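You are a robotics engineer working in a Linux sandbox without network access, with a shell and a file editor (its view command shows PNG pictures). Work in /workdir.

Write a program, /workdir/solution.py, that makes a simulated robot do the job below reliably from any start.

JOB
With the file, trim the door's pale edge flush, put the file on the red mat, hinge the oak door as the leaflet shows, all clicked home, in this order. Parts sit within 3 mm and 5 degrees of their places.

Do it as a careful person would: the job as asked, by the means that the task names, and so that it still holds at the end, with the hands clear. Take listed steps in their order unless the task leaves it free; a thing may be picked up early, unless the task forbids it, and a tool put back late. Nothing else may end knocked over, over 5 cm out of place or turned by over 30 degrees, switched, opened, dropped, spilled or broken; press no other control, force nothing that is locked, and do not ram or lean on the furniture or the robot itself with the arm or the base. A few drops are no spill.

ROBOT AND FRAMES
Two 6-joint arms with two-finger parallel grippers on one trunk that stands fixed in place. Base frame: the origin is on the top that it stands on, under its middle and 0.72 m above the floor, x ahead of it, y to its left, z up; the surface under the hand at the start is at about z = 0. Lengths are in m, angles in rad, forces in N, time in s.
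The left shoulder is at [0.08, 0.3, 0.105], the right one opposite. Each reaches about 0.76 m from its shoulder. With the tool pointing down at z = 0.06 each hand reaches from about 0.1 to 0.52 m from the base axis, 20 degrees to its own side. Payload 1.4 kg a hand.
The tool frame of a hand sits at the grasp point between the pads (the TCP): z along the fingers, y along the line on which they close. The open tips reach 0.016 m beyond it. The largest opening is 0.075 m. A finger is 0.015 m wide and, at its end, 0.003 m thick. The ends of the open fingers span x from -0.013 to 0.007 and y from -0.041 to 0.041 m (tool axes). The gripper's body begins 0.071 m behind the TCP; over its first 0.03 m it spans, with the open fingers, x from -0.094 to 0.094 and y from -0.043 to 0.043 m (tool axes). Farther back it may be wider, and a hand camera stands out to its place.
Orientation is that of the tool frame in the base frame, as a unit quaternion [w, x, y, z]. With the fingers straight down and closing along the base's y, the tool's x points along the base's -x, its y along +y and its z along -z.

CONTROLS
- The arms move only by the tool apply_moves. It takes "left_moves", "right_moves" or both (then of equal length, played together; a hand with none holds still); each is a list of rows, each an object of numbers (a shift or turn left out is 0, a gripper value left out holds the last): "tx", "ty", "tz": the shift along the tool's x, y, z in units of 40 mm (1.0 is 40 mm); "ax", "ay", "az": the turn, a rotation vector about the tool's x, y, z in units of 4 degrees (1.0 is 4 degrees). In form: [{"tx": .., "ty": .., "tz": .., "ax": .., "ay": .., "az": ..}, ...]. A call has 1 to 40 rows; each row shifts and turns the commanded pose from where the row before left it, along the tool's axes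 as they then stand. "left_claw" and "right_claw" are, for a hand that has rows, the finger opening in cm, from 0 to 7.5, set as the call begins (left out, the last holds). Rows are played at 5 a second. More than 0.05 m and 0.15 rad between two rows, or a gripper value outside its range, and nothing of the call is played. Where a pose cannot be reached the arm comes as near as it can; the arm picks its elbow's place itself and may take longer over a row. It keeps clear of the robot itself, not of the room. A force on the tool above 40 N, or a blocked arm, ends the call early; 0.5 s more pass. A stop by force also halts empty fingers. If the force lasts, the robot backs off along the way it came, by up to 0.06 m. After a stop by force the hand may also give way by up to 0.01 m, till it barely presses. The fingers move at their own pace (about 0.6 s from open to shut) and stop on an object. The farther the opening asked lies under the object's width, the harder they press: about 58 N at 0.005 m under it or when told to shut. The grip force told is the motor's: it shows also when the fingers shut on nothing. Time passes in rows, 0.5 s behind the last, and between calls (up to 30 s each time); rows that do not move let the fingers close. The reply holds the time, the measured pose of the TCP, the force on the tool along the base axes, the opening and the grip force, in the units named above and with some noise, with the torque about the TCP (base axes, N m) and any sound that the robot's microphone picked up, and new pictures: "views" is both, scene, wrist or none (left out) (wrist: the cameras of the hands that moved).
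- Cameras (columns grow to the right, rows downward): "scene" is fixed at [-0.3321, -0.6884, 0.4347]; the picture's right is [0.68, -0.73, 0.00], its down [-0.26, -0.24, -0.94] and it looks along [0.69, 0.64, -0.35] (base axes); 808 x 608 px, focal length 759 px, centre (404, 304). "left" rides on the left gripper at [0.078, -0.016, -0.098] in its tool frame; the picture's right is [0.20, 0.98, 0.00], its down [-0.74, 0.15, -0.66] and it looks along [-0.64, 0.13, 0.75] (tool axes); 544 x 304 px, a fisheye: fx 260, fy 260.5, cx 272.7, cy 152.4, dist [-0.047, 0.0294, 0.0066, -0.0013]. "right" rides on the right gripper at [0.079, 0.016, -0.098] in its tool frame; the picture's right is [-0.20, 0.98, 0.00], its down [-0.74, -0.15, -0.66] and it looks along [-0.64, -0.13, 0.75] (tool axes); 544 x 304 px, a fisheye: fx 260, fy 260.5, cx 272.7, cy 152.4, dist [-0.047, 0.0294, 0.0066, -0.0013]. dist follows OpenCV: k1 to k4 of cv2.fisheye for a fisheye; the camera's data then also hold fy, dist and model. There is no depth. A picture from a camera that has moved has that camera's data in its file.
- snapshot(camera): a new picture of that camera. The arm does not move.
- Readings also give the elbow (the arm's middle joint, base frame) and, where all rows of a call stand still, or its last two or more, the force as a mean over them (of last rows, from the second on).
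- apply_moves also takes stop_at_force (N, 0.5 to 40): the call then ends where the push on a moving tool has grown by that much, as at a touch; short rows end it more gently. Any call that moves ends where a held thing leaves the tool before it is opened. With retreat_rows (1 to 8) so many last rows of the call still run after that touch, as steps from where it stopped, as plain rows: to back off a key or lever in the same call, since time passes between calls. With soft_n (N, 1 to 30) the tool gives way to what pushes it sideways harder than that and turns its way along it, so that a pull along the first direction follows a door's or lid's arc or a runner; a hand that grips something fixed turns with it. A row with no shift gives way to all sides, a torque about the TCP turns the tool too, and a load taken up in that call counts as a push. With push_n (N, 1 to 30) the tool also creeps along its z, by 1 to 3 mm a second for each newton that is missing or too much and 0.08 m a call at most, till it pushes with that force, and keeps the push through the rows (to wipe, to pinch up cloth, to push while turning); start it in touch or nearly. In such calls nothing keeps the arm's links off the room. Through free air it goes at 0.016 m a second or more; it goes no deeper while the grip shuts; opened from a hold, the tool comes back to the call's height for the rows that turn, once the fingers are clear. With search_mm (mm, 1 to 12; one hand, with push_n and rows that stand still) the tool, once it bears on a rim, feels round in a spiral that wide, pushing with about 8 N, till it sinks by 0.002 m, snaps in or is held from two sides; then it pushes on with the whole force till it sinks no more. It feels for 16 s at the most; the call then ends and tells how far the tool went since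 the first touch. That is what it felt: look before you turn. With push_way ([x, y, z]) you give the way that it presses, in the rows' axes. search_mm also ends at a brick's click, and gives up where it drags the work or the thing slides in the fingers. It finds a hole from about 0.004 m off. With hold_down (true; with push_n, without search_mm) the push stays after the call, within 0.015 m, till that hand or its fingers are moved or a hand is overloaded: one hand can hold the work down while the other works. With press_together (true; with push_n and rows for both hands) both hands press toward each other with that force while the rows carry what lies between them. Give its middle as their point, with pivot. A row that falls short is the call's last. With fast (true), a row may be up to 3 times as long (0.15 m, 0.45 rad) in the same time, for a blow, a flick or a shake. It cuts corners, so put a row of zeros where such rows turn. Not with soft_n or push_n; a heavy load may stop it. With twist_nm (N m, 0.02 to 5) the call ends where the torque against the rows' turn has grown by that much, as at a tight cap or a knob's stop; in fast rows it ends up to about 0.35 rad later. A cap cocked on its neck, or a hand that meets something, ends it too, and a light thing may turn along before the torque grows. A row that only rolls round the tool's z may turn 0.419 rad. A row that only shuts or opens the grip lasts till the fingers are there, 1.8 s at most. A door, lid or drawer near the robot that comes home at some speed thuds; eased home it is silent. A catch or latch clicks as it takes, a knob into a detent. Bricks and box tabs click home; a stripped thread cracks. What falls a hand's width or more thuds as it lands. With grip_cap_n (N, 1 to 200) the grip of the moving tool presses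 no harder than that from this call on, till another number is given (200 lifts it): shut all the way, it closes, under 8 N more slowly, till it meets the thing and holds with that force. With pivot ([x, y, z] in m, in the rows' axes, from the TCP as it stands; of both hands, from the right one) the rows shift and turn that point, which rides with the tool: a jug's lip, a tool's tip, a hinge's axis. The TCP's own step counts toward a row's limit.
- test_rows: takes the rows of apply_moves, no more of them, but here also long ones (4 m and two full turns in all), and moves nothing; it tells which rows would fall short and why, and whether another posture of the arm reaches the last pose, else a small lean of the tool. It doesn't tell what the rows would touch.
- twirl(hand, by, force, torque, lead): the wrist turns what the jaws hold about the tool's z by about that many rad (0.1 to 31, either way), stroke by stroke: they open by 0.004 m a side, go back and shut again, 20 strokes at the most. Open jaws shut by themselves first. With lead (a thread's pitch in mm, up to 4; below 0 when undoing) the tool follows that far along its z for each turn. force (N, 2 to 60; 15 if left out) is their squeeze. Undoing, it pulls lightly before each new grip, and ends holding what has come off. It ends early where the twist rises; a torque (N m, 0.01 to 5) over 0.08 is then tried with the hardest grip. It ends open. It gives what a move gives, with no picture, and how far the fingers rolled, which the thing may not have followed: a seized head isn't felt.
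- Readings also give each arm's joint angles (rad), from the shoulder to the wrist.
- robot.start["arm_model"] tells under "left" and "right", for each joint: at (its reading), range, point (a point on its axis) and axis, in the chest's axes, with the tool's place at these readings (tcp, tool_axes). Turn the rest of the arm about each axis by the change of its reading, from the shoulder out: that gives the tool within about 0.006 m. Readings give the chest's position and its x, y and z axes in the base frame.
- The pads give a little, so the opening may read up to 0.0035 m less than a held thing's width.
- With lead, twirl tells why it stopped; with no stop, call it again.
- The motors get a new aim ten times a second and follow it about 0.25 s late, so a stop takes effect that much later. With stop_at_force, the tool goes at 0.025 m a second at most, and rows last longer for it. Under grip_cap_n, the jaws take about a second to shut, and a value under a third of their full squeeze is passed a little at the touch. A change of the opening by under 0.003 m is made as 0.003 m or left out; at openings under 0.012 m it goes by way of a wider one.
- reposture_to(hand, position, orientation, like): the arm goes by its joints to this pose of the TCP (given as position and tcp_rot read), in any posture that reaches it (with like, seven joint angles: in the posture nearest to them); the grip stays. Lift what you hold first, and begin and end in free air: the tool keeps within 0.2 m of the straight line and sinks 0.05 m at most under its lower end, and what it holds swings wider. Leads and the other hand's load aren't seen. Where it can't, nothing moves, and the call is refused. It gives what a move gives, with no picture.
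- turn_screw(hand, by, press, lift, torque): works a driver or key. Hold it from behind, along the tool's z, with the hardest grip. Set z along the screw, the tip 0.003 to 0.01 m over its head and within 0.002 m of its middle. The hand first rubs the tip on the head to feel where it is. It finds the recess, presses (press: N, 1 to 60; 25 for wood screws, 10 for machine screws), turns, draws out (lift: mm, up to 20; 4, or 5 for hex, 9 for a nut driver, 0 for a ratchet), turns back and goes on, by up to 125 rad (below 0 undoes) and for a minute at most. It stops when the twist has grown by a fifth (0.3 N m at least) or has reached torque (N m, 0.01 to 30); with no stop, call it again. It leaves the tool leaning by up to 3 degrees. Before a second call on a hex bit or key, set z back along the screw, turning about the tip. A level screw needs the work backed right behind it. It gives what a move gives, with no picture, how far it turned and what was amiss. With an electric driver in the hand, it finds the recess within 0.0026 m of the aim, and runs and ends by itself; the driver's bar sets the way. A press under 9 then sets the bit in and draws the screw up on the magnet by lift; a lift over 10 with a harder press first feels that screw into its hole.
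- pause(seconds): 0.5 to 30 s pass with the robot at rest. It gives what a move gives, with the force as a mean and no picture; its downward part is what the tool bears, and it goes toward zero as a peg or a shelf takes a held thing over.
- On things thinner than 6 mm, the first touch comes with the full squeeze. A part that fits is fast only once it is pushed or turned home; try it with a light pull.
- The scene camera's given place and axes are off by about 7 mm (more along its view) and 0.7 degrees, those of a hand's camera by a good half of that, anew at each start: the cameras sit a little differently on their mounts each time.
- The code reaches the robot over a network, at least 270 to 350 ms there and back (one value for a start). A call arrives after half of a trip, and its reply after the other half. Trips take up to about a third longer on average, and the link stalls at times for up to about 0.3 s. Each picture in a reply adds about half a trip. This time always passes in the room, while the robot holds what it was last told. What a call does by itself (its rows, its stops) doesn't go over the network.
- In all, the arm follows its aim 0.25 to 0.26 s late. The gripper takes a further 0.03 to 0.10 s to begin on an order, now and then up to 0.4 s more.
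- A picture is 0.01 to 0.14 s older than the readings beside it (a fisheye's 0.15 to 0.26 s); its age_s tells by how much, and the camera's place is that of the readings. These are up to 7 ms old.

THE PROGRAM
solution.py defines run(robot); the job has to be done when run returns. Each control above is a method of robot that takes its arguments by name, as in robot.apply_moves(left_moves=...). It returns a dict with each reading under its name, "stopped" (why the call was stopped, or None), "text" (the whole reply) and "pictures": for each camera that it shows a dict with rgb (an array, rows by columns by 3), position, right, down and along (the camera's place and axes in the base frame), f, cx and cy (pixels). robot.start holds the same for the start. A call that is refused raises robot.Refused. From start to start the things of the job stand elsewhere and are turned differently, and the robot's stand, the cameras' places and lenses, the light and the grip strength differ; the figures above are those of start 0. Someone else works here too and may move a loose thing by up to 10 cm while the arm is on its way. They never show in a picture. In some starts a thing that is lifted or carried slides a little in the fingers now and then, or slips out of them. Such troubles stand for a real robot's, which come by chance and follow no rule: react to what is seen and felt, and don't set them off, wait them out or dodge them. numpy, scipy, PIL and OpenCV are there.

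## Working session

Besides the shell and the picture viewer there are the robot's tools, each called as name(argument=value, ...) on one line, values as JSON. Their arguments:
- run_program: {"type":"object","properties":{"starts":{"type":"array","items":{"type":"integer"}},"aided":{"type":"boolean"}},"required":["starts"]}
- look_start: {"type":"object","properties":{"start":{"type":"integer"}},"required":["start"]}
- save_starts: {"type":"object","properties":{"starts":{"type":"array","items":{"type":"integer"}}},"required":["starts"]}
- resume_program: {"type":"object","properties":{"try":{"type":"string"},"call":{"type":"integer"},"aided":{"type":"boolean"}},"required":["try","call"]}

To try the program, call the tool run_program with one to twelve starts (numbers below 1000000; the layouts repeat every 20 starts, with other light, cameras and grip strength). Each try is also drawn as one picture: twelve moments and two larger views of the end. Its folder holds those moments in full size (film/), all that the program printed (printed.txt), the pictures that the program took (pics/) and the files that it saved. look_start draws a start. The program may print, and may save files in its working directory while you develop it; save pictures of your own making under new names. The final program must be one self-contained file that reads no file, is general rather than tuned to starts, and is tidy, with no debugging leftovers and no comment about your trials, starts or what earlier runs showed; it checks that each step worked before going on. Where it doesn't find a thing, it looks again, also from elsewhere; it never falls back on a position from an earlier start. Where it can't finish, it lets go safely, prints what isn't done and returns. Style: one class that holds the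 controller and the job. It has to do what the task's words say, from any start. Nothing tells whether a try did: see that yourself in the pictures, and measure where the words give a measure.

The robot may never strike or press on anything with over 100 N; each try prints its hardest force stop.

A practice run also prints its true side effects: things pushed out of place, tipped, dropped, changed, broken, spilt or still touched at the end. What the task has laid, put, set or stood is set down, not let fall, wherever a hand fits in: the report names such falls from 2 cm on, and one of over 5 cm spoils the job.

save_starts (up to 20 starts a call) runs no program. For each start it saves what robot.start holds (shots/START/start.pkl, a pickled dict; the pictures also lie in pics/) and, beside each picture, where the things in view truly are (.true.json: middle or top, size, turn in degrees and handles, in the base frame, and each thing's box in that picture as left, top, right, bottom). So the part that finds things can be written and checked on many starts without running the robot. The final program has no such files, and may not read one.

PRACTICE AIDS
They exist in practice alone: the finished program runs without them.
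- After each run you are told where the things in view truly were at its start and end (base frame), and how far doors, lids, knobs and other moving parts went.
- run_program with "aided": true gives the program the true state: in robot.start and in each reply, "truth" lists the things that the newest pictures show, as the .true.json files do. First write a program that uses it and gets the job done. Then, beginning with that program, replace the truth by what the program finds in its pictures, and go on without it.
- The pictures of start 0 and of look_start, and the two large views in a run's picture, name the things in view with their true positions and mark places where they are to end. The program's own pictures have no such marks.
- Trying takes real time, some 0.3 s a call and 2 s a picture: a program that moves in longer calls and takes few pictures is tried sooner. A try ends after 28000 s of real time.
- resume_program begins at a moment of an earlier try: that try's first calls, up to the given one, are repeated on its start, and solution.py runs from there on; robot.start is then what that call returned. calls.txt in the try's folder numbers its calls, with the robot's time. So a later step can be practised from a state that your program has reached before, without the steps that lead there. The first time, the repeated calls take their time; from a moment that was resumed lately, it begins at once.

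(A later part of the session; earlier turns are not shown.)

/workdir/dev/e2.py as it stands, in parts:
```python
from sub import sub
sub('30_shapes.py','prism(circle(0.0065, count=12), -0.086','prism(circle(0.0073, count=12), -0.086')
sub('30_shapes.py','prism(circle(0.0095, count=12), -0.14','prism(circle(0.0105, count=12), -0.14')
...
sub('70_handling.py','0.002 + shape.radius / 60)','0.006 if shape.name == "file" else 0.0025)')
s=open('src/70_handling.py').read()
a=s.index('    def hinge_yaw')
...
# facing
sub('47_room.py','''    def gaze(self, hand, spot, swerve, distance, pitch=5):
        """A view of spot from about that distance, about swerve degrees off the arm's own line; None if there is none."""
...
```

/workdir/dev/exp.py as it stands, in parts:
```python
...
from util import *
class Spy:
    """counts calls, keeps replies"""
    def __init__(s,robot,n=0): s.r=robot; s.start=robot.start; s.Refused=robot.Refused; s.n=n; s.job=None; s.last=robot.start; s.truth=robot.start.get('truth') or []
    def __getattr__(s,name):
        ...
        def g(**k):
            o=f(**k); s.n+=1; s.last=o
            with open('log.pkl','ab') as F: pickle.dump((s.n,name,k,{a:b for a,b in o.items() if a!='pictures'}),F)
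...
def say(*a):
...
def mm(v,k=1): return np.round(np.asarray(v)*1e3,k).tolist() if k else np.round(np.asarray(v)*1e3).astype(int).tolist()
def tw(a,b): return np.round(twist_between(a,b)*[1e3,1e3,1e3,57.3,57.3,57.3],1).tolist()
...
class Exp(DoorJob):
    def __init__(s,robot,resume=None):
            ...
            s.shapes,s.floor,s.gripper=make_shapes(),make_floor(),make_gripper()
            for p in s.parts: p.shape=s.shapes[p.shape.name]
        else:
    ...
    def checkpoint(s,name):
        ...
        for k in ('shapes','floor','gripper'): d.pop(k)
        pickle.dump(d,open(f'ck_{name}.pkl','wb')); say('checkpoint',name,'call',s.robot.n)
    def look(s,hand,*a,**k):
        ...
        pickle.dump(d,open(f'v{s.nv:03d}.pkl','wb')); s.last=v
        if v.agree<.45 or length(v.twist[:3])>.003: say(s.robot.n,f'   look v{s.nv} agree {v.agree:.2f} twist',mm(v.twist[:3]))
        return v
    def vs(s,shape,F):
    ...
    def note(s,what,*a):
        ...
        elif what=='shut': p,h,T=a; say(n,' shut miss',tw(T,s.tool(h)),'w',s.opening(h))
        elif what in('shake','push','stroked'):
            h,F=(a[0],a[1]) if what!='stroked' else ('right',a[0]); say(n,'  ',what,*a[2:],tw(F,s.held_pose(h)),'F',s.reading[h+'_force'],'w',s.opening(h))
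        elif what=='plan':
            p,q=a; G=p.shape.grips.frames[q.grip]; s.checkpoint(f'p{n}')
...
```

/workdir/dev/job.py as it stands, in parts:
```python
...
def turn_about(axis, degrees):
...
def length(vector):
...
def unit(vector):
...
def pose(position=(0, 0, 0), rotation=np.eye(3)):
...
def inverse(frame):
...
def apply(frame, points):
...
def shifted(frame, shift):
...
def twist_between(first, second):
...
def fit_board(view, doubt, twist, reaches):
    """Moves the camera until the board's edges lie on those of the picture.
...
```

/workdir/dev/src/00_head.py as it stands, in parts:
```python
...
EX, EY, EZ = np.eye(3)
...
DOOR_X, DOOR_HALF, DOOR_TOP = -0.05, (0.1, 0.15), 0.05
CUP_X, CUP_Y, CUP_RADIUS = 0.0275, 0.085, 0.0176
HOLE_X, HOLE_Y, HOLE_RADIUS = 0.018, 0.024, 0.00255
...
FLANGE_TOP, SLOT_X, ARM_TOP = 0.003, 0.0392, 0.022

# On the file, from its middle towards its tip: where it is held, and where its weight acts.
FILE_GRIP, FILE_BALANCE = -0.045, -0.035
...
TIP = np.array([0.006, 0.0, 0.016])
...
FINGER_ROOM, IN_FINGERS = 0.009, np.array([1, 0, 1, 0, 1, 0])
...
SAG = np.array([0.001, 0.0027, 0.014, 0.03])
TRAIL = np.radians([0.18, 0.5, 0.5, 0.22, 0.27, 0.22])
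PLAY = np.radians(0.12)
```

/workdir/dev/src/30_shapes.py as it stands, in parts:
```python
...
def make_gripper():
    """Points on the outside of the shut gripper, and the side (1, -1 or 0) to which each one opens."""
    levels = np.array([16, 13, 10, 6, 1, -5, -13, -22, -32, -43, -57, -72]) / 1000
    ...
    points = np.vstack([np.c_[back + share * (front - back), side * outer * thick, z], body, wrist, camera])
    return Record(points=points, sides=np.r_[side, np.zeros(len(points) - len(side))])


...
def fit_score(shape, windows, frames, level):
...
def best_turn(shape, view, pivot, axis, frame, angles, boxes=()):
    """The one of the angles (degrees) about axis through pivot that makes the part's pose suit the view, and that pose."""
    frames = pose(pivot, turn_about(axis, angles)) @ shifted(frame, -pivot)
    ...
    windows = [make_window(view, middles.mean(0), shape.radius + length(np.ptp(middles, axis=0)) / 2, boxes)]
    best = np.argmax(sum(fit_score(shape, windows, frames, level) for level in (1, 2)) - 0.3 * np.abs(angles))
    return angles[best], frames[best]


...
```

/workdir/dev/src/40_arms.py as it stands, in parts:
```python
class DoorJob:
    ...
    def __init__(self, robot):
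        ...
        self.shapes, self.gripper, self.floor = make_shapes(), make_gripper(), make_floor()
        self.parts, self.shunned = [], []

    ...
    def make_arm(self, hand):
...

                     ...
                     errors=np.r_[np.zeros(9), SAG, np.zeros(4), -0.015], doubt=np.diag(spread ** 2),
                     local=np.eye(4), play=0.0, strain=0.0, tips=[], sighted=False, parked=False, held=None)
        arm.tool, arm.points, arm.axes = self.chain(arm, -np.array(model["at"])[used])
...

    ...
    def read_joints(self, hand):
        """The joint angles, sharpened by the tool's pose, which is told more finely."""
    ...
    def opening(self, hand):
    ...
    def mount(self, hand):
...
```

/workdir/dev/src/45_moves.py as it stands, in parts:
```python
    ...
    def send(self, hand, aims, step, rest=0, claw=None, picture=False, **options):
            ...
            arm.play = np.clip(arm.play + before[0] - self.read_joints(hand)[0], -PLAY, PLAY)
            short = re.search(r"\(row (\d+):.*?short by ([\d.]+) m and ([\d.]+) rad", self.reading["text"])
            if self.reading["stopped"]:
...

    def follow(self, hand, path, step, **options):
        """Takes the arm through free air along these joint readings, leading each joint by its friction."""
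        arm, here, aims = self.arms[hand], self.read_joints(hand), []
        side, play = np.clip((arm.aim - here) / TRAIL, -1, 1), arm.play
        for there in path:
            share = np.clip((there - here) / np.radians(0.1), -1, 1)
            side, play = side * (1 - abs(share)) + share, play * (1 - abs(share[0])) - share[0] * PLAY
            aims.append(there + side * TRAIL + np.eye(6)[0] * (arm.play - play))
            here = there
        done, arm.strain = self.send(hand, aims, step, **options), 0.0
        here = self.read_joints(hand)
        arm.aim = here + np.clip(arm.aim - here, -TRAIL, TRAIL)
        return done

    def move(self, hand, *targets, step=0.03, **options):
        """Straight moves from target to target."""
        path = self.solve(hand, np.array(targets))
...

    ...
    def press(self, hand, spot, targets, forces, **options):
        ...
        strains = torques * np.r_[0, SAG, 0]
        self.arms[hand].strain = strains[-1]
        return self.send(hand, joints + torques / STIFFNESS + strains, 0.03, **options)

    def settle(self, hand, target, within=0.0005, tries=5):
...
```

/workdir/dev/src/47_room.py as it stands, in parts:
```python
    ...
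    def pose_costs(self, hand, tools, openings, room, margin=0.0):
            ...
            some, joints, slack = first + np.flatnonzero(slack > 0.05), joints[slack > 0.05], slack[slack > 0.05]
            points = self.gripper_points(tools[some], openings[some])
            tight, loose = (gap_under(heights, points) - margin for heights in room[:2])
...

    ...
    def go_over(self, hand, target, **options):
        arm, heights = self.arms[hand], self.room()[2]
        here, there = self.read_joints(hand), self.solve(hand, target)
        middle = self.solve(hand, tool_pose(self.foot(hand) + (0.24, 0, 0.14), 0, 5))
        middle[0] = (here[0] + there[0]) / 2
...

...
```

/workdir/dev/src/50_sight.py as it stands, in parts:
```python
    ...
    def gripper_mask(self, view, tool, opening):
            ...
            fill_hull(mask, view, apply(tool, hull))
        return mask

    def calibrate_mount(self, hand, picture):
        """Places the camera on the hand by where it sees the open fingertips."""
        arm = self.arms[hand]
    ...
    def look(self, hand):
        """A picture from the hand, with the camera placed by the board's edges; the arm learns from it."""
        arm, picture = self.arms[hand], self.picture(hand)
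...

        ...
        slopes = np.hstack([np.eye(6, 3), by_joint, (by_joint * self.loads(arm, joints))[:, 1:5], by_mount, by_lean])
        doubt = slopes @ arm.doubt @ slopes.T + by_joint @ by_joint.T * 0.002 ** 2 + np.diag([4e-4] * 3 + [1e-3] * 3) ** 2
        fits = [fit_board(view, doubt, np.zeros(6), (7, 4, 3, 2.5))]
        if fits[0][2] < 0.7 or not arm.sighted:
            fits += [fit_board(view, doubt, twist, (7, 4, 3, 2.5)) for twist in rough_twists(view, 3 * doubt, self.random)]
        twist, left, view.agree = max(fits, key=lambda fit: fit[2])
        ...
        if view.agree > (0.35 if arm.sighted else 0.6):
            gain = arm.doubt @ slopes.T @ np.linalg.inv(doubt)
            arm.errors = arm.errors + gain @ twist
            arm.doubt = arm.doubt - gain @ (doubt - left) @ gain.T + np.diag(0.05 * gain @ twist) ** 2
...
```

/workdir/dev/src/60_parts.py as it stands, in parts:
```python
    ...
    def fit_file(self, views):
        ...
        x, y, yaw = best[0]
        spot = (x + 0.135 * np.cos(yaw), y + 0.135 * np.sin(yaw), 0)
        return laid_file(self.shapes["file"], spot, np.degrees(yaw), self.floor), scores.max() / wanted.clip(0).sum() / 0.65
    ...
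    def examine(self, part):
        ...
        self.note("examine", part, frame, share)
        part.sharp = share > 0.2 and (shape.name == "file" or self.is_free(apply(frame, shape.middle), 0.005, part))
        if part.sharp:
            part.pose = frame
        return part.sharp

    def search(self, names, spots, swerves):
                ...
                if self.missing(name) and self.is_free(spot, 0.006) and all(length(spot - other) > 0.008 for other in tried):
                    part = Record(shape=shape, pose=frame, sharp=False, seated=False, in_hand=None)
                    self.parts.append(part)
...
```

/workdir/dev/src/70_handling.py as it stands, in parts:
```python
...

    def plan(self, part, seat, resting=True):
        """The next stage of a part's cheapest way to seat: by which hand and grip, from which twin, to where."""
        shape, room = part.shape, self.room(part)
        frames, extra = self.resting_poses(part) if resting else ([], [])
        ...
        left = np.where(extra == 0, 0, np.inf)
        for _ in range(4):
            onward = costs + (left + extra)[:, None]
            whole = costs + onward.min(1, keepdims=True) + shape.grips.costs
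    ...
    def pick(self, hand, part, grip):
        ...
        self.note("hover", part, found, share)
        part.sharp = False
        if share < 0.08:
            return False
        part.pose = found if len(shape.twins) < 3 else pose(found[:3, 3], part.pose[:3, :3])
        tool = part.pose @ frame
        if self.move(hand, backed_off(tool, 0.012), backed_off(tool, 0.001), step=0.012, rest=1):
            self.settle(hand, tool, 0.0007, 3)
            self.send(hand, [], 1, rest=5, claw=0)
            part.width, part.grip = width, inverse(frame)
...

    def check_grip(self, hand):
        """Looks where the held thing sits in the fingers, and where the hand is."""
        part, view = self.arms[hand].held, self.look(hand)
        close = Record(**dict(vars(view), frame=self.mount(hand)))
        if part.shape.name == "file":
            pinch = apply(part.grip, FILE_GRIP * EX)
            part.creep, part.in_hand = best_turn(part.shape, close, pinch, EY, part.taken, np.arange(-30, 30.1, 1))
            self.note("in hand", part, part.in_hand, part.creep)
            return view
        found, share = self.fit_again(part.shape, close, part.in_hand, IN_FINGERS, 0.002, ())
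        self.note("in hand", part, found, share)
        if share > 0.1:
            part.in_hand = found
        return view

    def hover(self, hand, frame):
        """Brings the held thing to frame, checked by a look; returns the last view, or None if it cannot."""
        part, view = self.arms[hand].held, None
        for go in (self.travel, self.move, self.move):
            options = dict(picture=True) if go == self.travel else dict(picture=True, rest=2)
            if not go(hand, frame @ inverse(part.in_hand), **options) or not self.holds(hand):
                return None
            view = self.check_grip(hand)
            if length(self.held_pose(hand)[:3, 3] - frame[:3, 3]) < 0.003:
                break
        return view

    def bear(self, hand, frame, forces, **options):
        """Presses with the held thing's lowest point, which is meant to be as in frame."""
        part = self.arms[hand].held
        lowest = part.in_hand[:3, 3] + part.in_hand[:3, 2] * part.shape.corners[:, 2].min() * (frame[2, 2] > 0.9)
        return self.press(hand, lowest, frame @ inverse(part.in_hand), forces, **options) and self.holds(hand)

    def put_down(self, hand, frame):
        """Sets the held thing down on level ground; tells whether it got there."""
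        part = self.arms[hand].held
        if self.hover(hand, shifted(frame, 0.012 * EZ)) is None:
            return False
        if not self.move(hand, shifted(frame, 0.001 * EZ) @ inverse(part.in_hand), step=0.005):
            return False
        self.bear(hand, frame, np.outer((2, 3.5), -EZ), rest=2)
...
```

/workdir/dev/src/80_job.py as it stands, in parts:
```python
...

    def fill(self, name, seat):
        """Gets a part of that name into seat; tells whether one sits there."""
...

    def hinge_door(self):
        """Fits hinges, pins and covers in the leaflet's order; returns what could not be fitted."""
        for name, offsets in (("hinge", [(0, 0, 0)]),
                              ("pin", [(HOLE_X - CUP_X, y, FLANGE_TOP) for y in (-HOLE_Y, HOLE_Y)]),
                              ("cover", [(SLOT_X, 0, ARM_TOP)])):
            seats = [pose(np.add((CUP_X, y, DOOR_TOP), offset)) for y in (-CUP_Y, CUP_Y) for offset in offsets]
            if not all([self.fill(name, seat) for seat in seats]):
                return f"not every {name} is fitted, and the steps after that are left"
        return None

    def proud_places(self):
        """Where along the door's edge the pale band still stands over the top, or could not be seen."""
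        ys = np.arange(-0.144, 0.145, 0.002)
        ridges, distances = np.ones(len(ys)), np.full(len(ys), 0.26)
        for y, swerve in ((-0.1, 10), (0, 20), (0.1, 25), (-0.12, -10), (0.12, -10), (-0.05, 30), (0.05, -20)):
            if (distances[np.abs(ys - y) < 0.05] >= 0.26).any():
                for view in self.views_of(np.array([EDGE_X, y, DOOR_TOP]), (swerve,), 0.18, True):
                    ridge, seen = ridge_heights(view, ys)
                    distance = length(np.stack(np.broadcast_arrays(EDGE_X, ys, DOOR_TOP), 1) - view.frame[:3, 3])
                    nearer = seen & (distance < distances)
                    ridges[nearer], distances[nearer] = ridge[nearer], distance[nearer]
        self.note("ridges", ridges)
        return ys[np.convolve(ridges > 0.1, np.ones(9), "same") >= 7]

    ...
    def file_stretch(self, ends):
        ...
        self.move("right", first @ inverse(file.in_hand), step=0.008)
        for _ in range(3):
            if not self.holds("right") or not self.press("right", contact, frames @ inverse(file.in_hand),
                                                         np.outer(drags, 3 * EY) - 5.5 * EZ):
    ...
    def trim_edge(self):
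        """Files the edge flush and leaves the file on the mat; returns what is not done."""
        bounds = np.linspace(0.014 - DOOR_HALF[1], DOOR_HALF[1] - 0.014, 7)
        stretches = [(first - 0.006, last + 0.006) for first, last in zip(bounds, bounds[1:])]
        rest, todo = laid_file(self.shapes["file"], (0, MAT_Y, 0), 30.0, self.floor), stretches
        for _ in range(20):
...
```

```bash
cd /workdir/dev; cp -r src src_027; cat > e1.py <<'E'
from sub import sub
import re
# ---- moves
sub('00_head.py','TRAIL = np.radians([0.18, 0.5, 0.5, 0.22, 0.27, 0.22])','TRAIL = np.radians([0.17, 0.47, 0.42, 0.22, 0.25, 0.25])')
sub('40_arms.py','local=np.eye(4), play=0.0, strain=0.0, tips=[]','local=np.eye(4), play=0.0, strain=0.0, side=None, tips=[]')
sub('40_arms.py','self.parts, self.shunned = [], []','self.parts, self.shunned, self.clicks = [], [], 0')
s=open('src/45_moves.py').read()
a=s.index('    def follow('); b=s.index('    def move(')
s=s[:a]+'''    def follow(self, hand, path, step, **options):
        """Takes the arm through free air along these joint readings, leading each joint by its friction."""
        arm, here, aims = self.arms[hand], self.read_joints(hand), []
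        side, rest = (0, 0) if arm.side is None else (arm.side, arm.aim - here - arm.side * TRAIL)
        play = arm.play
        for there in path:
            share = np.clip((there - here) / np.radians(0.1), -1, 1)
            side, play = side * (1 - abs(share)) + share, play * (1 - abs(share[0])) - share[0] * PLAY
            rest = rest * np.clip(1.3 - np.abs(there - here).max() / 0.05, 0, 1)
            aims.append(there + side * TRAIL + rest + np.eye(6)[0] * (arm.play - play))
            here = there
        done = self.send(hand, aims, step, **options)
        arm.strain, arm.side = 0.0, side if done else None
        return done

'''+s[b:]
s=s.replace("self.arms[hand].strain = strains[-1]","self.arms[hand].strain, self.arms[hand].side = strains[-1], None")
s=s.replace('''            short = re.search(''','''            self.clicks += len(re.findall(r"heard:.*(?:snap|click)", self.reading["text"]))
            short = re.search(''')
open('src/45_moves.py','w').write(s)
# ---- room
sub('30_shapes.py','return Record(points=points, sides=np.r_[side, np.zeros(len(points) - len(side))])',
 'return Record(points=points, sides=np.r_[side, np.zeros(len(points) - len(side))],\n                  margins=0.04 * np.clip(TIP[2] - 0.01 - points[:, 2] + 0.5 * np.abs(points[:, 0]), 0, None))')
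sub('30_shapes.py','"""Points on the outside of the shut gripper, and the side (1, -1 or 0) to which each one opens."""','"""Points on the outside of the shut gripper, the side (1, -1 or 0) to which each one opens, and the room it needs."""')
sub('47_room.py','points = self.gripper_points(tools[some], openings[some])','points = self.gripper_points(tools[some], openings[some]) - np.outer(self.gripper.margins, EZ)')
sub('47_room.py','''        arm, heights = self.arms[hand], self.room()[2]
''','''        arm, heights = self.arms[hand], self.room()[2]
        arm.local = np.eye(4)
''')
# ---- look
sub('50_sight.py','''        if fits[0][2] < 0.7 or not arm.sighted:
''','''        if fits[0][2] < 0.9:
            twists = self.random.normal(size=(7, 6)) @ np.linalg.cholesky(doubt).T * np.linspace(0, 1.5, 7)[:, None]
            fits += [fit_board(view, doubt, twist, (3, 2.5, 2.5)) for twist in twists]
        if max(fit[2] for fit in fits) < 0.7 or not arm.sighted:
''')
sub('50_sight.py','''            gain = arm.doubt @ slopes.T @ np.linalg.inv(doubt)
''','''            gain = arm.doubt @ slopes.T @ np.linalg.inv(doubt) * (not np.any(arm.strain))
''')
sub('50_sight.py','np.diag([4e-4] * 3 + [1e-3] * 3) ** 2\n','np.diag([4e-4] * 3 + [1e-3] * 3) ** 2\n        doubt += (by_joint * arm.strain) @ (by_joint * arm.strain).T / 4\n')
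sub('50_sight.py','the arm learns from it."""','an unstrained arm learns from it."""')
sub('50_sight.py','return mask\n\n\n    def get_b','return mask\n\n    def get_b')
# ---- parts
sub('60_parts.py','spot = (x + 0.135 * np.cos(yaw), y + 0.135 * np.sin(yaw), 0)','spot = (x + 0.127 * np.cos(yaw), y + 0.127 * np.sin(yaw), 0)')
sub('60_parts.py','part.sharp = share > 0.2 and','part.sharp = share > (0.14 if shape.name == "pin" else 0.2) and')
sub('60_parts.py','''        if part.sharp:
            part.pose = frame
''','''        if part.sharp:
            part.trusted &= length(apply(frame, shape.middle) - spot) < 0.004
            part.pose = frame
''')
sub('60_parts.py','sharp=False, seated=False, in_hand=None)','sharp=False, trusted=False, seated=False, in_hand=None)')
sub('30_shapes.py','''    """The one of the angles (degrees) about axis through pivot that makes the part's pose suit the view, and that pose."""''',
'''    """The one of the angles (degrees) about axis through pivot that suits the view best, that pose and its share."""''')
sub('30_shapes.py','''    return angles[best], frames[best]''','''    return angles[best], frames[best], fit_score(shape, windows, frames[[best]], 2)[0] / shape.table[..., 6].sum(-1).mean()''')
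sub('30_shapes.py','- 0.3 * np.abs(angles))','- 0.3 * np.abs(angles).clip(0, 30))')
# ---- handling
s=open('src/70_handling.py').read()
s=s.replace('''        part.sharp = False
        if share < 0.08:
            return False
        part.pose = found if len(shape.twins) < 3 else pose(found[:3, 3], part.pose[:3, :3])
''','''        part.sharp = False
        if share > 0.08:
            part.pose = found if len(shape.twins) < 3 else pose(found[:3, 3], part.pose[:3, :3])
        elif not part.trusted:
            part.trusted = True
            return False
        part.trusted = False
''')
a=s.index('    def check_grip(')
s=s[:a]+'''    def check_grip(self, hand):
        """Looks where the hand is, and how a hinge or the file sits in it; the fingers hide smaller parts."""
        part, view = self.arms[hand].held, self.look(hand)
        close = Record(**dict(vars(view), frame=self.mount(hand)))
        if part.shape.name == "file":
            pinch = apply(part.grip, FILE_GRIP * EX)
            part.creep, part.in_hand, _ = best_turn(part.shape, close, pinch, EY, part.taken, np.arange(-30, 30.1, 1))
            self.note("in hand", part, part.in_hand, part.creep)
        else:
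            found, share = self.fit_again(part.shape, close, part.in_hand, IN_FINGERS, 0.002, ())
            self.note("in hand", part, found, share)
            if part.shape.name == "hinge" and share > 0.12:
                part.in_hand = found
        return view

    def hover(self, hand, frame):
        """Brings the held thing to frame, checked by a look; returns the last view, or None if it cannot."""
        part, view = self.arms[hand].held, None
        for go in (self.travel, self.move, self.move):
            options = dict(picture=True) if go == self.travel else dict(picture=True, rest=2)
            if not go(hand, frame @ inverse(part.in_hand), **options) or not self.holds(hand):
                return None
            view = self.check_grip(hand)
            miss = twist_between(frame, self.held_pose(hand))
            if length(miss[:3]) < 0.006 and length(miss[3:]) < 0.07:
                break
        return view

    def bear(self, hand, frame, forces, **options):
        """Presses with the held thing's lowest point, which is meant to be as in frame."""
        part = self.arms[hand].held
        lowest = part.in_hand[:3, 3] + part.in_hand[:3, 2] * part.shape.corners[:, 2].min() * (frame[2, 2] > 0.9)
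        return self.press(hand, lowest, frame @ inverse(part.in_hand), forces, **options) and self.holds(hand)

    def put_down(self, hand, frame):
        """Sets the held thing down on level ground; tells whether it got there."""
        part = self.arms[hand].held
        if self.hover(hand, shifted(frame, 0.012 * EZ)) is None:
            return False
        if not self.move(hand, shifted(frame, 0.001 * EZ) @ inverse(part.in_hand), step=0.005):
            return False
        self.bear(hand, frame, np.outer((2.5, 4), -EZ), rest=2)
        self.let_go(hand, part.width + FINGER_ROOM + 0.004)
        return True

    # ------------------------------------------------------------------ putting parts into their holes

    def shake(self, hand, frame, way, rows, swing, sweep):
        """Rubs the held part over frame, quickly along way and slowly across it, and looks where it then is.

        Returns how far the arm's readings put it off frame.
        """
        k = np.arange(rows + 1)
        quick = swing * (-1) ** (k // 2) * np.minimum(1, np.minimum((k + 1) / 3, (rows - k) / 5))
        slow, down = sweep * np.sin(2 * np.pi * k / rows), np.interp(k, (rows - 6, rows), (4.5, 7))
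        self.bear(hand, frame, np.c_[quick, slow, down] @ np.array([way, np.cross(EZ, way), -EZ]), rest=1, picture=True)
        drift = self.held_pose(hand)[:3, 3] - frame[:3, 3]
        self.look(hand)
        self.note("shake", hand, frame, drift)
        return drift

    def seek_hole(self, hand, mouth, way):
        """Feels for the hole with the held part, whose pose at the hole's mouth is given; tells whether it sank in."""
        part, lead = self.arms[hand].held, np.zeros(3)
        if not self.move(hand, shifted(mouth, -0.001 * EZ) @ inverse(part.in_hand), step=0.006):
            return False
        for rows, swing, sweep in ((10, 1.8, 0), (38, 2.2, 0.9), (38, 2.6, 1.3)):
            drift = self.shake(hand, shifted(mouth, lead), way, rows, swing, sweep) + lead
            miss = self.held_pose(hand)[:3, 3] - mouth[:3, 3]
            if not self.holds(hand) or length(miss[:2]) > (0.0045 if miss[2] < -0.0018 else 0.007):
                return False
            if miss[2] < -0.0018:
                return True
            lead = lead - 0.6 * np.clip(drift, -0.003, 0.003) * (1, 1, 0)
        return False

    def push_home(self, hand, spot, tool):
        """Pushes down ever harder with that spot of the tool; tells whether something clicked."""
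        clicks = self.clicks
        for forces in ((9, 12, 15, 18), (20, 22), (24, 26)):
            if self.clicks > clicks or not self.press(hand, spot, tool, np.outer(forces, -EZ), rest=3):
                break
            self.note("push", hand, tool, forces[-1])
        return self.clicks > clicks

    def work_home(self, hand, seat, way):
        """Shakes the held part down its hole and pushes it home; tells whether it sits."""
        part = self.arms[hand].held
        for swing in (1.2, 1.7):
            level = 0 if part.shape.name == "hinge" else max(self.held_pose(hand)[2, 3] - seat[2, 3], 0)
            self.shake(hand, shifted(seat, level * EZ), way, 20, swing, swing)
            spot = self.held_pose(hand)[:3, 3]
            if not self.holds(hand):
                return False
            if part.shape.name == "hinge":
                if length(spot - seat[:3, 3]) < 0.004:
                    return True
            elif self.push_home(hand, part.in_hand[:3, 3], pose(spot, seat[:3, :3]) @ inverse(part.in_hand)):
                return True
        return False

    def tap_home(self, part, seat):
        """Pushes with shut fingertips on a part that stands in its hole; tells whether it clicked."""
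        plan = self.plan(Record(**dict(vars(part), pose=seat)), seat, False, part)
        rotation = (plan.target @ part.shape.grips.frames[plan.grip])[:3, :3]
        tip = TIP - 0.0045 * (1 + np.clip(10 * rotation[2, 0], -1, 1)) * EX
        tool = pose(seat[:3, 3] + (part.shape.corners[:, 2].max() + 0.004) * EZ, rotation) @ pose(-tip)
        if not np.isfinite(plan.cost) or not self.travel(plan.hand, shifted(tool, 0.016 * EZ), claw=0, picture=True):
            return False
        self.look(plan.hand)
        self.settle(plan.hand, shifted(tool, 0.007 * EZ), 0.001, 2)
        clicked = self.move(plan.hand, tool, step=0.004) and self.push_home(plan.hand, tip, tool)
        self.press(plan.hand, tip, tool, np.outer((8, 0), -EZ), rest=1)
        self.move(plan.hand, shifted(tool, 0.025 * EZ), step=0.01)
        return clicked

    def withdraw(self, hand):
        k = np.arange(11)
        frames = shifted(self.held_pose(hand), np.outer(k, 0.0015 * EZ))
        part, forces = self.arms[hand].held, np.c_[0.7 * (-1) ** k, 0.7 * (-1) ** (k // 2), 2 + 0 * k] * (k < 8)[:, None]
        self.press(hand, part.in_hand[:3, 3], frames @ inverse(part.in_hand), forces)

    def insert(self, hand, seat):
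        """Puts the held part into its hole and home; tells whether it sits. A part that is stuck is never pulled."""
        part = self.arms[hand].held
        name, depth = part.shape.name, -part.shape.corners[:, 2].min()
        cup = np.array([CUP_X, np.sign(seat[1, 3]) * CUP_Y, seat[2, 3]])
        way = EX if name == "hinge" else unit(seat[:3, 3] - cup)
        for attempt in range(3):
            mouth = shifted(seat, np.r_[self.random.normal(size=2) * 0.0006 * attempt, depth])
            view = self.hover(hand, shifted(mouth, 0.009 * EZ))
            yaw = self.hinge_yaw(view, cup[1]) if view and name == "pin" else 0.0
            if view is None or yaw is None:
                return False
            mouth = shifted(mouth, (turn_about(EZ, yaw) - np.eye(3)) @ (seat[:3, 3] - cup))
            if self.seek_hole(hand, mouth, way):
                home = self.work_home(hand, seat, way)
                if self.holds(hand) and (home or name != "hinge"):
                    self.let_go(hand, part.width + FINGER_ROOM)
                    home = home or self.tap_home(part, seat)
                    part.pose = seat if home else part.pose
                    return home
            if not self.holds(hand):
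                return False
            self.withdraw(hand)
        return False

    def hinge_yaw(self, view, y):
        """How far the hinge in the cup at y is turned (degrees); None if it has to be seated anew."""
        cup = np.array([CUP_X, y, DOOR_TOP])
        hinge = min(self.known("hinge"), key=lambda hinge: length(hinge.pose[:3, 3] - cup))
        if any(pin.seated and length(pin.pose[:3, 3] - cup) < 0.04 for pin in self.known("pin")):
            return 0.0
        yaw, hinge.pose, share = best_turn(hinge.shape, view, cup, EZ, pose(cup), np.arange(-70, 70.1, 0.5))
        self.note("yaw", y, yaw, share)
        hinge.seated = abs(yaw) < 12 and share > 0.05
        return yaw if hinge.seated else None
'''
s=s.replace('''    def plan(self, part, seat, resting=True):''','''    def plan(self, part, seat, resting=True, without=None):''').replace("shape, room = part.shape, self.room(part)","shape, room = part.shape, self.room(without or part)")
open('src/70_handling.py','w').write(s)
# ---- job
s=open('src/80_job.py').read()
a=s.index('    def fill('); b=s.index('    def proud_places(')
s=s[:a]+'''    def hinge_door(self):
        """Fits hinges, pins and covers in the leaflet's order; returns what is not done."""
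        seats = [Record(name=name, pose=pose(np.add((CUP_X, y, DOOR_TOP), offset)), part=None, tries=0)
                 for name, offsets in SEATS.items() for y in (-CUP_Y, CUP_Y) for offset in offsets]
        while True:
            empty = [seat for seat in seats if not any(
                part.seated and length(part.pose[:3, 3] - seat.pose[:3, 3]) < 0.005 for part in self.known(seat.name))]
            if not empty:
                return None
            seat = min((seat for seat in empty if seat.name == empty[0].name), key=lambda seat: seat.tries // 8)
            if all(part.seated for part in self.known(seat.name)):
                self.find([seat.name])
            loose = [part for part in self.known(seat.name) if not part.seated]
            if not loose or seat.tries >= 16:
                return f"not every {seat.name} is fitted, and the steps after that are left"
            if not any(part is seat.part for part in loose):
                seat.part = min(loose, key=lambda part: self.plan(part, seat.pose, False).cost)
            seat.tries += 1
            self.advance(seat.part, seat.pose)

'''+s[b:]
s=s.replace("ridges > 0.1,","ridges > 0.13,")
s=s.replace('''        bounds = np.linspace(0.014 - DOOR_HALF[1], DOOR_HALF[1] - 0.014, 7)
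        stretches = [(first - 0.006, last + 0.006) for first, last in zip(bounds, bounds[1:])]
''','''        bounds = np.linspace(-DOOR_HALF[1], DOOR_HALF[1] - 0.027, 7)
        stretches = [(first - 0.005, last + 0.005) for first, last in (*zip(bounds, bounds[1:]), bounds[-1] - (0.015, 0))]
''')
s=s.replace("for _ in range(3):\n            if not self.holds(\"right\") or not self.press","for _ in range(4):\n            if not self.holds(\"right\") or not self.press")
open('src/80_job.py','w').write(s)
sub('00_head.py','''# On the file,''','''# The leaflet's parts in their order, and where they sit, from the middle of a cup in the door's top.
SEATS = {"hinge": [(0, 0, 0)], "pin": [(HOLE_X - CUP_X, y, FLANGE_TOP) for y in (-HOLE_Y, HOLE_Y)],
         "cover": [(SLOT_X, 0, ARM_TOP)]}

# On the file,''')
# ---- exp
s=open('exp.py').read()
s=s.replace("def __init__(s,robot,n=0): s.r=robot;","def __init__(s,robot,n=0): s.n0=n; s.cap=10**9; s.t0=time.time(); s.wait=0; s.tcap=10**9; s.r=robot;")
s=s.replace("            o=f(**k); s.n+=1; s.last=o","            if s.n-s.n0>=s.cap or time.time()-s.t0>s.tcap: raise Cap()\n            t=time.time(); o=f(**k); s.wait+=time.time()-t; s.n+=1; s.last=o")
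s=s.replace("class Spy:","class Cap(Exception): pass\nclass Spy:")
s=s.replace("            for p in s.parts: p.shape=s.shapes[p.shape.name]","            for p in s.parts: p.shape=s.shapes[p.shape.name]; p.trusted=getattr(p,'trusted',False)\n            s.clicks=0\n            for a in s.arms.values(): a.side=getattr(a,'side',None)")
s=s.replace("""        elif what in('shake','push','stroked'):
            h,F=(a[0],a[1]) if what!='stroked' else ('right',a[0]); say(n,'  ',what,*a[2:],tw(F,s.held_pose(h)),'F',s.reading[h+'_force'],'w',s.opening(h))
""","""        elif what=='shake': h,F,d=a; H=s.held_pose(h); say(n,f'v{s.nv}   shake drift',mm(d),'seen',tw(F,H),'agree %.2f'%s.last.agree,s.vs(s.arms[h].held.shape,H))
        elif what=='push': say(n,'   push',a[2],tw(a[1],s.tool(a[0]))[:3],'F',s.reading[a[0]+'_force'])
        elif what=='stroked':
            d=tw(a[0],s.held_pose('right'))
            if max(map(abs,d))>7: say(n,'   stroked',d)
""")
s=s.replace("if v.agree<.45 or length(v.twist[:3])>.003:","if v.agree<.6 or length(v.twist[:3])>.003 and s.nv>8 and not np.any(s.arms[hand].strain):")
s=s.replace("say('checkpoint',name,'call',s.robot.n)","(name[0]!='p') and say('checkpoint',name,'call',s.robot.n,s.clock())")
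s+='''
    def clock(s): return 'real %.0f wait %.0f cpu %.0f'%(time.time()-s.robot.t0,s.robot.wait,time.process_time())
    def go(s,f,calls=700,secs=2400):
        import cProfile,traceback
        s.robot.cap,s.robot.tcap=calls,secs; pr=cProfile.Profile(time.process_time)
        try: say('RESULT',pr.runcall(f))
        except Cap: say('CAPPED')
        except Exception: say(traceback.format_exc())
        pr.dump_stats('prof'); say('end call',s.robot.n,s.clock()); print(*open('trace.txt').readlines()[-2:])
'''
open('exp.py','w').write(s)
E
python e1.py && sh build.sh && python -c "import job" && cat > ../solution.py <<'E'
import sys, os; sys.path.insert(0,'/workdir/dev')
from exp import *
def run(robot):
    j=Exp(robot,resume='/workdir/runs/027_start26/ck_hinge.pkl'); j.go(j.hinge_door,220,900)
E
OMP_NUM_THREADS=1 python t22.py 2>&1 | cut -c1-190
```

```text
8 [ 0.37 -0.07]
    hinge [-120.  235.   18.] c 1.4 right grip 0 yaw -0 pitch 28 side 0 -> [ 28. -85.  50.] tilt 0 hd 0 yaw -0 pitch 28 side 0 0.1s
    hinge [-120.  335.   18.] c 1.4 left grip 1 yaw -0 pitch 12 side 0 -> [28. 85. 50.] tilt 0 hd 0 yaw -0 pitch 12 side 0 0.1s
    pin [  0. 210.  18.] c 1.2 right grip 1 yaw 60 pitch 24 side 0 -> [  18. -109.   53.] tilt 0 hd 15 yaw 15 pitch 24 side 0 0.1s
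    pin [  0. 255.  18.] c 1.4 left grip 1 yaw -15 pitch 28 side 0 -> [ 18. -61.  53.] tilt 0 hd -60 yaw -60 pitch 28 side 0 0.1s
    pin [  0. 300.  18.] c 0.8 left grip 0 yaw -15 pitch 8 side 0 -> [18. 61. 53.] tilt 0 hd -60 yaw -60 pitch 8 side 0 0.1s
    pin [  0. 345.  18.] c 0.5 left grip 0 yaw -0 pitch 8 side 0 -> [ 18. 109.  53.] tilt 0 hd -45 yaw -45 pitch 8 side 0 0.1s
    cover [ 75. 235.  18.] c 3.0 left grip 0 yaw -0 pitch 4 side 0 -> [-90.  90.  56.] tilt 0 hd -90 yaw -90 pitch 4 side 0 3.2s
    cover [-90.  90.  56.] c 0.5 right grip 0 yaw 90 pitch 12 side 0 -> [ 67. -85.  72.] tilt 0 hd 0 yaw -0 pitch 12 side 0 0.1s
    cover [ 75. 285.  18.] c 1.2 left grip 1 yaw -0 pitch 20 side 0 -> [67. 85. 72.] tilt 0 hd 0 yaw -0 pitch 20 side 0 0.1s
file [   0.   -305.     28.75] yaw -0 pitch 24 side 0 [(np.int64(20), np.float64(3.9)), (np.int64(50), np.float64(2.3)), (np.int64(75), np.float64(1.6)), (np.int64(95), np.float64(0.9)), (np
12 [ 0.37 -0.02]
    hinge [-120.  235.   18.] c 2.3 left grip 0 yaw -0 pitch 36 side 0 -> [ 28. -85.  50.] tilt 0 hd 0 yaw -0 pitch 36 side 0 0.1s
    hinge [-120.  335.   18.] c 1.3 left grip 1 yaw -0 pitch 8 side 0 -> [28. 85. 50.] tilt 0 hd 0 yaw -0 pitch 8 side 0 0.1s
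    pin [  0. 210.  18.] c 1.4 left grip 1 yaw -15 pitch 28 side 0 -> [  18. -109.   53.] tilt 0 hd -60 yaw -60 pitch 28 side 0 0.1s
    pin [  0. 255.  18.] c 1.0 left grip 1 yaw -15 pitch 20 side 0 -> [ 18. -61.  53.] tilt 0 hd -45 yaw -45 pitch 20 side 0 0.1s
    pin [  0. 300.  18.] c 0.6 left grip 0 yaw -0 pitch 4 side 0 -> [18. 61. 53.] tilt 0 hd -60 yaw -60 pitch 4 side 0 0.1s
    pin [  0. 345.  18.] c 0.4 left grip 0 yaw -0 pitch 4 side 0 -> [ 18. 109.  53.] tilt 0 hd -30 yaw -30 pitch 4 side 0 0.1s
    cover [ 75. 235.  18.] c 2.7 left grip 1 yaw -0 pitch 40 side 0 -> [ 67. -85.  72.] tilt 0 hd 0 yaw -0 pitch 40 side 0 0.1s
    cover [ 75. 285.  18.] c 1.1 left grip 1 yaw -0 pitch 16 side 0 -> [67. 85. 72.] tilt 0 hd 0 yaw -0 pitch 16 side 0 0.1s
file [   0.   -305.     28.75] yaw -0 pitch 24 side 0 [(np.int64(50), np.float64(2.3)), (np.int64(75), np.float64(1.6)), (np.int64(95), np.float64(0.9)), (np.int64(95), np.float64(0.9)), (np
0 [ 0.32 -0.02]
    hinge [-120.  235.   18.] c 3.3 left grip 0 yaw -0 pitch 0 side 0 -> [28. 85. 50.] tilt 0 hd 30 yaw 30 pitch 0 side 0 0.3s
    hinge [28. 85. 50.] c 0.7 right grip 0 yaw 30 pitch 16 side 0 -> [ 28. -85.  50.] tilt 0 hd 0 yaw -0 pitch 16 side 0 0.1s
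    hinge [-120.  335.   18.] c 4.1 left grip 0 yaw -0 pitch -20 side 0 -> [28. 85. 50.] tilt 0 hd 60 yaw 60 pitch -20 side 0 0.2s
    hinge [28. 85. 50.] c 0.9 right grip 0 yaw 60 pitch 20 side 0 -> [28. 85. 50.] tilt 0 hd 0 yaw -0 pitch 20 side 0 0.1s
    pin [  0. 210.  18.] c 1.1 left grip 1 yaw -30 pitch 20 side 0 -> [  18. -109.   53.] tilt 0 hd -60 yaw -60 pitch 20 side 0 0.2s
    pin [  0. 255.  18.] c 0.9 left grip 1 yaw -15 pitch 16 side 0 -> [ 18. -61.  53.] tilt 0 hd -60 yaw -60 pitch 16 side 0 0.2s
    pin [  0. 300.  18.] c 0.4 left grip 0 yaw -0 pitch 4 side 0 -> [18. 61. 53.] tilt 0 hd -60 yaw -60 pitch 4 side 0 0.2s
    pin [  0. 345.  18.] c 0.3 left grip 0 yaw -0 pitch 4 side 0 -> [ 18. 109.  53.] tilt 0 hd -30 yaw -30 pitch 4 side 0 0.2s
    cover [ 75. 235.  18.] c 2.0 left grip 1 yaw -0 pitch 32 side 0 -> [ 67. -85.  72.] tilt 0 hd 0 yaw -0 pitch 32 side 0 0.1s
    cover [ 75. 285.  18.] c 0.7 left grip 0 yaw -0 pitch 4 side 0 -> [67. 85. 72.] tilt 0 hd 0 yaw -0 pitch 4 side 0 0.1s
file [   0.   -305.     28.75] yaw -0 pitch 20 side 0 [(np.int64(50), np.float64(2.2)), (np.int64(75), np.float64(1.4)), (np.int64(95), np.float64(0.7)), (np.int64(100), np.float64(0.9)), (n
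10 [0.37 0.13]
    hinge [-120.  235.   18.] c 1.0 left grip 0 yaw -0 pitch 8 side 0 -> [ 28. -85.  50.] tilt 0 hd 0 yaw -0 pitch 8 side 0 0.1s
    hinge [-120.  335.   18.] c 0.4 left grip 0 yaw -0 pitch 8 side 0 -> [28. 85. 50.] tilt 0 hd 0 yaw -0 pitch 8 side 0 0.1s
    pin [  0. 210.  18.] c 0.6 left grip 0 yaw -0 pitch 8 side 0 -> [  18. -109.   53.] tilt 0 hd -60 yaw -60 pitch 8 side 0 0.2s
    pin [  0. 255.  18.] c 0.4 left grip 0 yaw 15 pitch 4 side 0 -> [ 18. -61.  53.] tilt 0 hd -30 yaw -30 pitch 4 side 0 0.2s
    pin [  0. 300.  18.] c 0.4 left grip 0 yaw 30 pitch 4 side 0 -> [18. 61. 53.] tilt 0 hd -60 yaw -60 pitch 4 side 0 0.2s
    pin [  0. 345.  18.] c 0.3 left grip 0 yaw 30 pitch 4 side 0 -> [ 18. 109.  53.] tilt 0 hd -30 yaw -30 pitch 4 side 0 0.2s
    cover [ 75. 235.  18.] c 1.1 left grip 1 yaw -0 pitch 16 side 0 -> [ 67. -85.  72.] tilt 0 hd 0 yaw -0 pitch 16 side 0 0.1s
    cover [ 75. 285.  18.] c 0.6 left grip 0 yaw -0 pitch 4 side 0 -> [67. 85. 72.] tilt 0 hd 0 yaw -0 pitch 4 side 0 0.1s
file [   0.   -305.     28.75] yaw -0 pitch 24 side 0 [(np.int64(95), np.float64(0.9)), (np.int64(95), np.float64(0.9)), (np.int64(95), np.float64(0.9)), (np.int64(95), np.float64(1.0)), (np
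```

```bash
cd /workdir; cat > dev/full.py <<'E'
import sys, os; sys.path.insert(0,'/workdir/dev')
from exp import *
def run(robot):
    j=Exp(robot); j.go(j.run,560,1800)
E
cp dev/full.py solution.py
```

```text
(no output)
```

run_program(starts=[26,28,29,30], aided=true)

```text
start 26: the program ran to its end; ended at 1047 s after 267 calls; force stops 0; side effects: hd hinge1 is still touched; picture: runs/028_start26/film.png
truly, at the start (base frame, m): file middle [0.369, -0.275, 0.028], turned 30.0 degrees; small oak door middle [0.319, 0.03, 0.041], turned -90.0 degrees; red mat top [0.369, -0.275, 0.021], turned -90.0 degrees; cup hinge middle [0.275, 0.265, 0.023], turned -90.0 degrees; cup hinge middle [0.275, 0.365, 0.023], turned -90.0 degrees; expanding pin middle [0.369, 0.24, 0.017], turned -90.0 degrees; expanding pin middle [0.369, 0.285, 0.017], turned -90.0 degrees; arm cover middle [0.444, 0.265, 0.019], turned -90.0 degrees; expanding pin middle [0.369, 0.33, 0.017], turned -90.0 degrees; expanding pin middle [0.369, 0.375, 0.017], turned -90.0 degrees; arm cover middle [0.444, 0.315, 0.019], turned -90.0 degrees; press leaflet middle [0.644, 0.255, 0.133], turned -90.0 degrees; hinge leaflet middle [0.644, -0.195, 0.133], turned -90.0 degrees; door job board middle [0.369, 0.03, 0.021], turned -90.0 degrees
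truly, at the end (base frame, m): file middle [0.35, -0.261, 0.028], turned 30.0 degrees; small oak door middle [0.349, 0.101, 0.058], turned -63.0 degrees; red mat top [0.348, -0.252, 0.021], turned -89.0 degrees; cup hinge middle [0.401, 0.224, 0.058], turned -62.0 degrees; cup hinge middle [0.477, 0.072, 0.087], turned -67.0 degrees; expanding pin middle [0.436, 0.079, 0.078], turned -100.0 degrees; expanding pin middle [0.456, 0.035, 0.082], turned -119.0 degrees; arm cover middle [0.417, 0.288, 0.019], turned -89.0 degrees; expanding pin middle [0.341, 0.397, 0.017], turned -89.0 degrees; arm cover middle [0.417, 0.338, 0.019], turned -89.0 degrees; door job board middle [0.345, 0.053, 0.021], turned -89.0 degrees; press leaflet middle [0.644, 0.255, 0.133], turned -90.0 degrees; hinge leaflet middle [0.644, -0.195, 0.133], turned -90.0 degrees; white spirit bottle middle [0.81, 0.01, 0.122], turned 70.0 degrees; lid middle [0.81, 0.01, 0.236], turned 70.0 degrees
CAPPED
 end call 267 real 1801 wait 1716 cpu 80

start 28: the program ran to its end; ended at 1111 s after 256 calls; force stops 0; side effects: none; picture: runs/028_start28/film.png
truly, at the start (base frame, m): file middle [0.369, -0.375, 0.028], turned 30.0 degrees; small oak door middle [0.319, -0.07, 0.041], turned -90.0 degrees; red mat top [0.369, -0.375, 0.021], turned -90.0 degrees; cup hinge middle [0.275, 0.165, 0.023], turned -90.0 degrees; cup hinge middle [0.275, 0.265, 0.023], turned -90.0 degrees; expanding pin middle [0.369, 0.14, 0.017], turned -90.0 degrees; expanding pin middle [0.143, 0.086, 0.006], turned -105.0 degrees; arm cover middle [0.444, 0.165, 0.019], turned -90.0 degrees; expanding pin middle [0.303, 0.37, 0.011], turned 162.0 degrees; expanding pin middle [0.369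, 0.275, 0.017], turned -90.0 degrees; arm cover middle [0.444, 0.215, 0.019], turned -90.0 degrees; hinge leaflet middle [0.644, -0.295, 0.133], turned -90.0 degrees; door job board middle [0.369, -0.07, 0.021], turned -90.0 degrees; press leaflet middle [0.644, 0.155, 0.133], turned -90.0 degrees
truly, at the end (base frame, m): file middle [0.374, -0.373, 0.028], turned 30.0 degrees; small oak door middle [0.32, -0.069, 0.041], turned -90.0 degrees; red mat top [0.369, -0.374, 0.021], turned -90.0 degrees; cup hinge middle [0.275, 0.166, 0.023], turned -90.0 degrees; cup hinge middle [0.275, 0.266, 0.023], turned -90.0 degrees; expanding pin middle [0.369, 0.141, 0.017], turned -90.0 degrees; expanding pin middle [0.143, 0.086, 0.006], turned -105.0 degrees; arm cover middle [0.444, 0.166, 0.019], turned -90.0 degrees; expanding pin middle [0.303, 0.37, 0.011], turned 162.0 degrees; expanding pin middle [0.369, 0.276, 0.017], turned -90.0 degrees; arm cover middle [0.444, 0.216, 0.019], turned -90.0 degrees; door job board middle [0.369, -0.069, 0.021], turned -90.0 degrees; hinge leaflet middle [0.644, -0.295, 0.133], turned -90.0 degrees
CAPPED
 end call 256 real 1801 wait 1725 cpu 70

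start 29: the program ran to its end; ended at 69 s after 12 calls; force stops 0; side effects: none; picture: runs/028_start29/film.png
truly, at the start (base frame, m): file middle [0.319, -0.325, 0.028], turned 30.0 degrees; small oak door middle [0.269, -0.02, 0.041], turned -90.0 degrees; red mat top [0.319, -0.325, 0.021], turned -90.0 degrees; cup hinge middle [0.225, 0.215, 0.023], turned -90.0 degrees; cup hinge middle [0.225, 0.315, 0.023], turned -90.0 degrees; expanding pin middle [0.319, 0.19, 0.017], turned -90.0 degrees; expanding pin middle [0.132, 0.203, 0.011], turned -113.0 degrees; arm cover middle [0.394, 0.215, 0.019], turned -90.0 degrees; expanding pin middle [0.319, 0.28, 0.017], turned -90.0 degrees; expanding pin middle [0.347, 0.42, 0.011], turned -37.0 degrees; arm cover middle [0.394, 0.265, 0.019], turned -90.0 degrees; hinge leaflet middle [0.594, -0.245, 0.133], turned -90.0 degrees; press leaflet middle [0.594, 0.205, 0.133], turned -90.0 degrees; door job board middle [0.319, -0.02, 0.021], turned -90.0 degrees; rough pine batten middle [0.81, -0.382, 0.014], turned 90.0 degrees; white spirit bottle middle [0.76, -0.04, 0.122], turned 70.0 degrees
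truly, at the end (base frame, m): file middle [0.319, -0.325, 0.028], turned 30.0 degrees; small oak door middle [0.269, -0.02, 0.041], turned -90.0 degrees; red mat top [0.319, -0.325, 0.021], turned -90.0 degrees; cup hinge middle [0.225, 0.215, 0.023], turned -90.0 degrees; cup hinge middle [0.225, 0.315, 0.023], turned -90.0 degrees; expanding pin middle [0.319, 0.19, 0.017], turned -90.0 degrees; arm cover middle [0.394, 0.215, 0.019], turned -90.0 degrees; expanding pin middle [0.319, 0.28, 0.017], turned -90.0 degrees; expanding pin middle [0.347, 0.42, 0.011], turned -37.0 degrees; arm cover middle [0.394, 0.265, 0.019], turned -90.0 degrees; door job board middle [0.319, -0.02, 0.021], turned -90.0 degrees; hinge leaflet middle [0.594, -0.245, 0.133], turned -90.0 degrees
Not done: the file was not found, so the door is not hinged.
RESULT None
 end call 12 real 89 wait 60 cpu 28

start 30: the program ran to its end; ended at 1157 s after 246 calls; force stops 0; side effects: none; picture: runs/028_start30/film.png
truly, at the start (base frame, m): file middle [0.369, -0.175, 0.028], turned 30.0 degrees; small oak door middle [0.319, 0.13, 0.041], turned -90.0 degrees; red mat top [0.369, -0.175, 0.021], turned -90.0 degrees; cup hinge middle [0.275, 0.365, 0.023], turned -90.0 degrees; cup hinge middle [0.325, 0.555, 0.02], turned -159.0 degrees; expanding pin middle [0.184, 0.066, 0.011], turned 33.0 degrees; expanding pin middle [0.369, 0.385, 0.017], turned -90.0 degrees; arm cover middle [0.18, 0.38, 0.011], turned -89.0 degrees; expanding pin middle [0.178, 0.348, 0.006], turned 83.0 degrees; expanding pin middle [0.257, 0.476, 0.017], turned 138.0 degrees; arm cover middle [0.178, 0.441, 0.011], turned 84.0 degrees; hinge leaflet middle [0.644, -0.095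, 0.133], turned -90.0 degrees; door job board middle [0.369, 0.13, 0.021], turned -90.0 degrees
truly, at the end (base frame, m): file middle [0.371, -0.175, 0.028], turned 30.0 degrees; small oak door middle [0.319, 0.131, 0.041], turned -90.0 degrees; red mat top [0.369, -0.175, 0.021], turned -90.0 degrees; cup hinge middle [0.423, 0.046, 0.056], turned -90.0 degrees; cup hinge middle [0.423, 0.216, 0.056], turned -90.0 degrees; expanding pin middle [0.387, 0.192, 0.052], turned -32.0 degrees; expanding pin middle [0.387, 0.07, 0.052], turned -135.0 degrees; arm cover middle [0.179, 0.38, 0.011], turned -90.0 degrees; expanding pin middle [0.178, 0.348, 0.006], turned 83.0 degrees; expanding pin middle [0.387, 0.022, 0.052], turned 35.0 degrees; arm cover middle [0.175, 0.44, 0.007], turned 92.0 degrees; door job board middle [0.369, 0.13, 0.021], turned -90.0 degrees
CAPPED
 end call 246 real 1801 wait 1573 cpu 222
```

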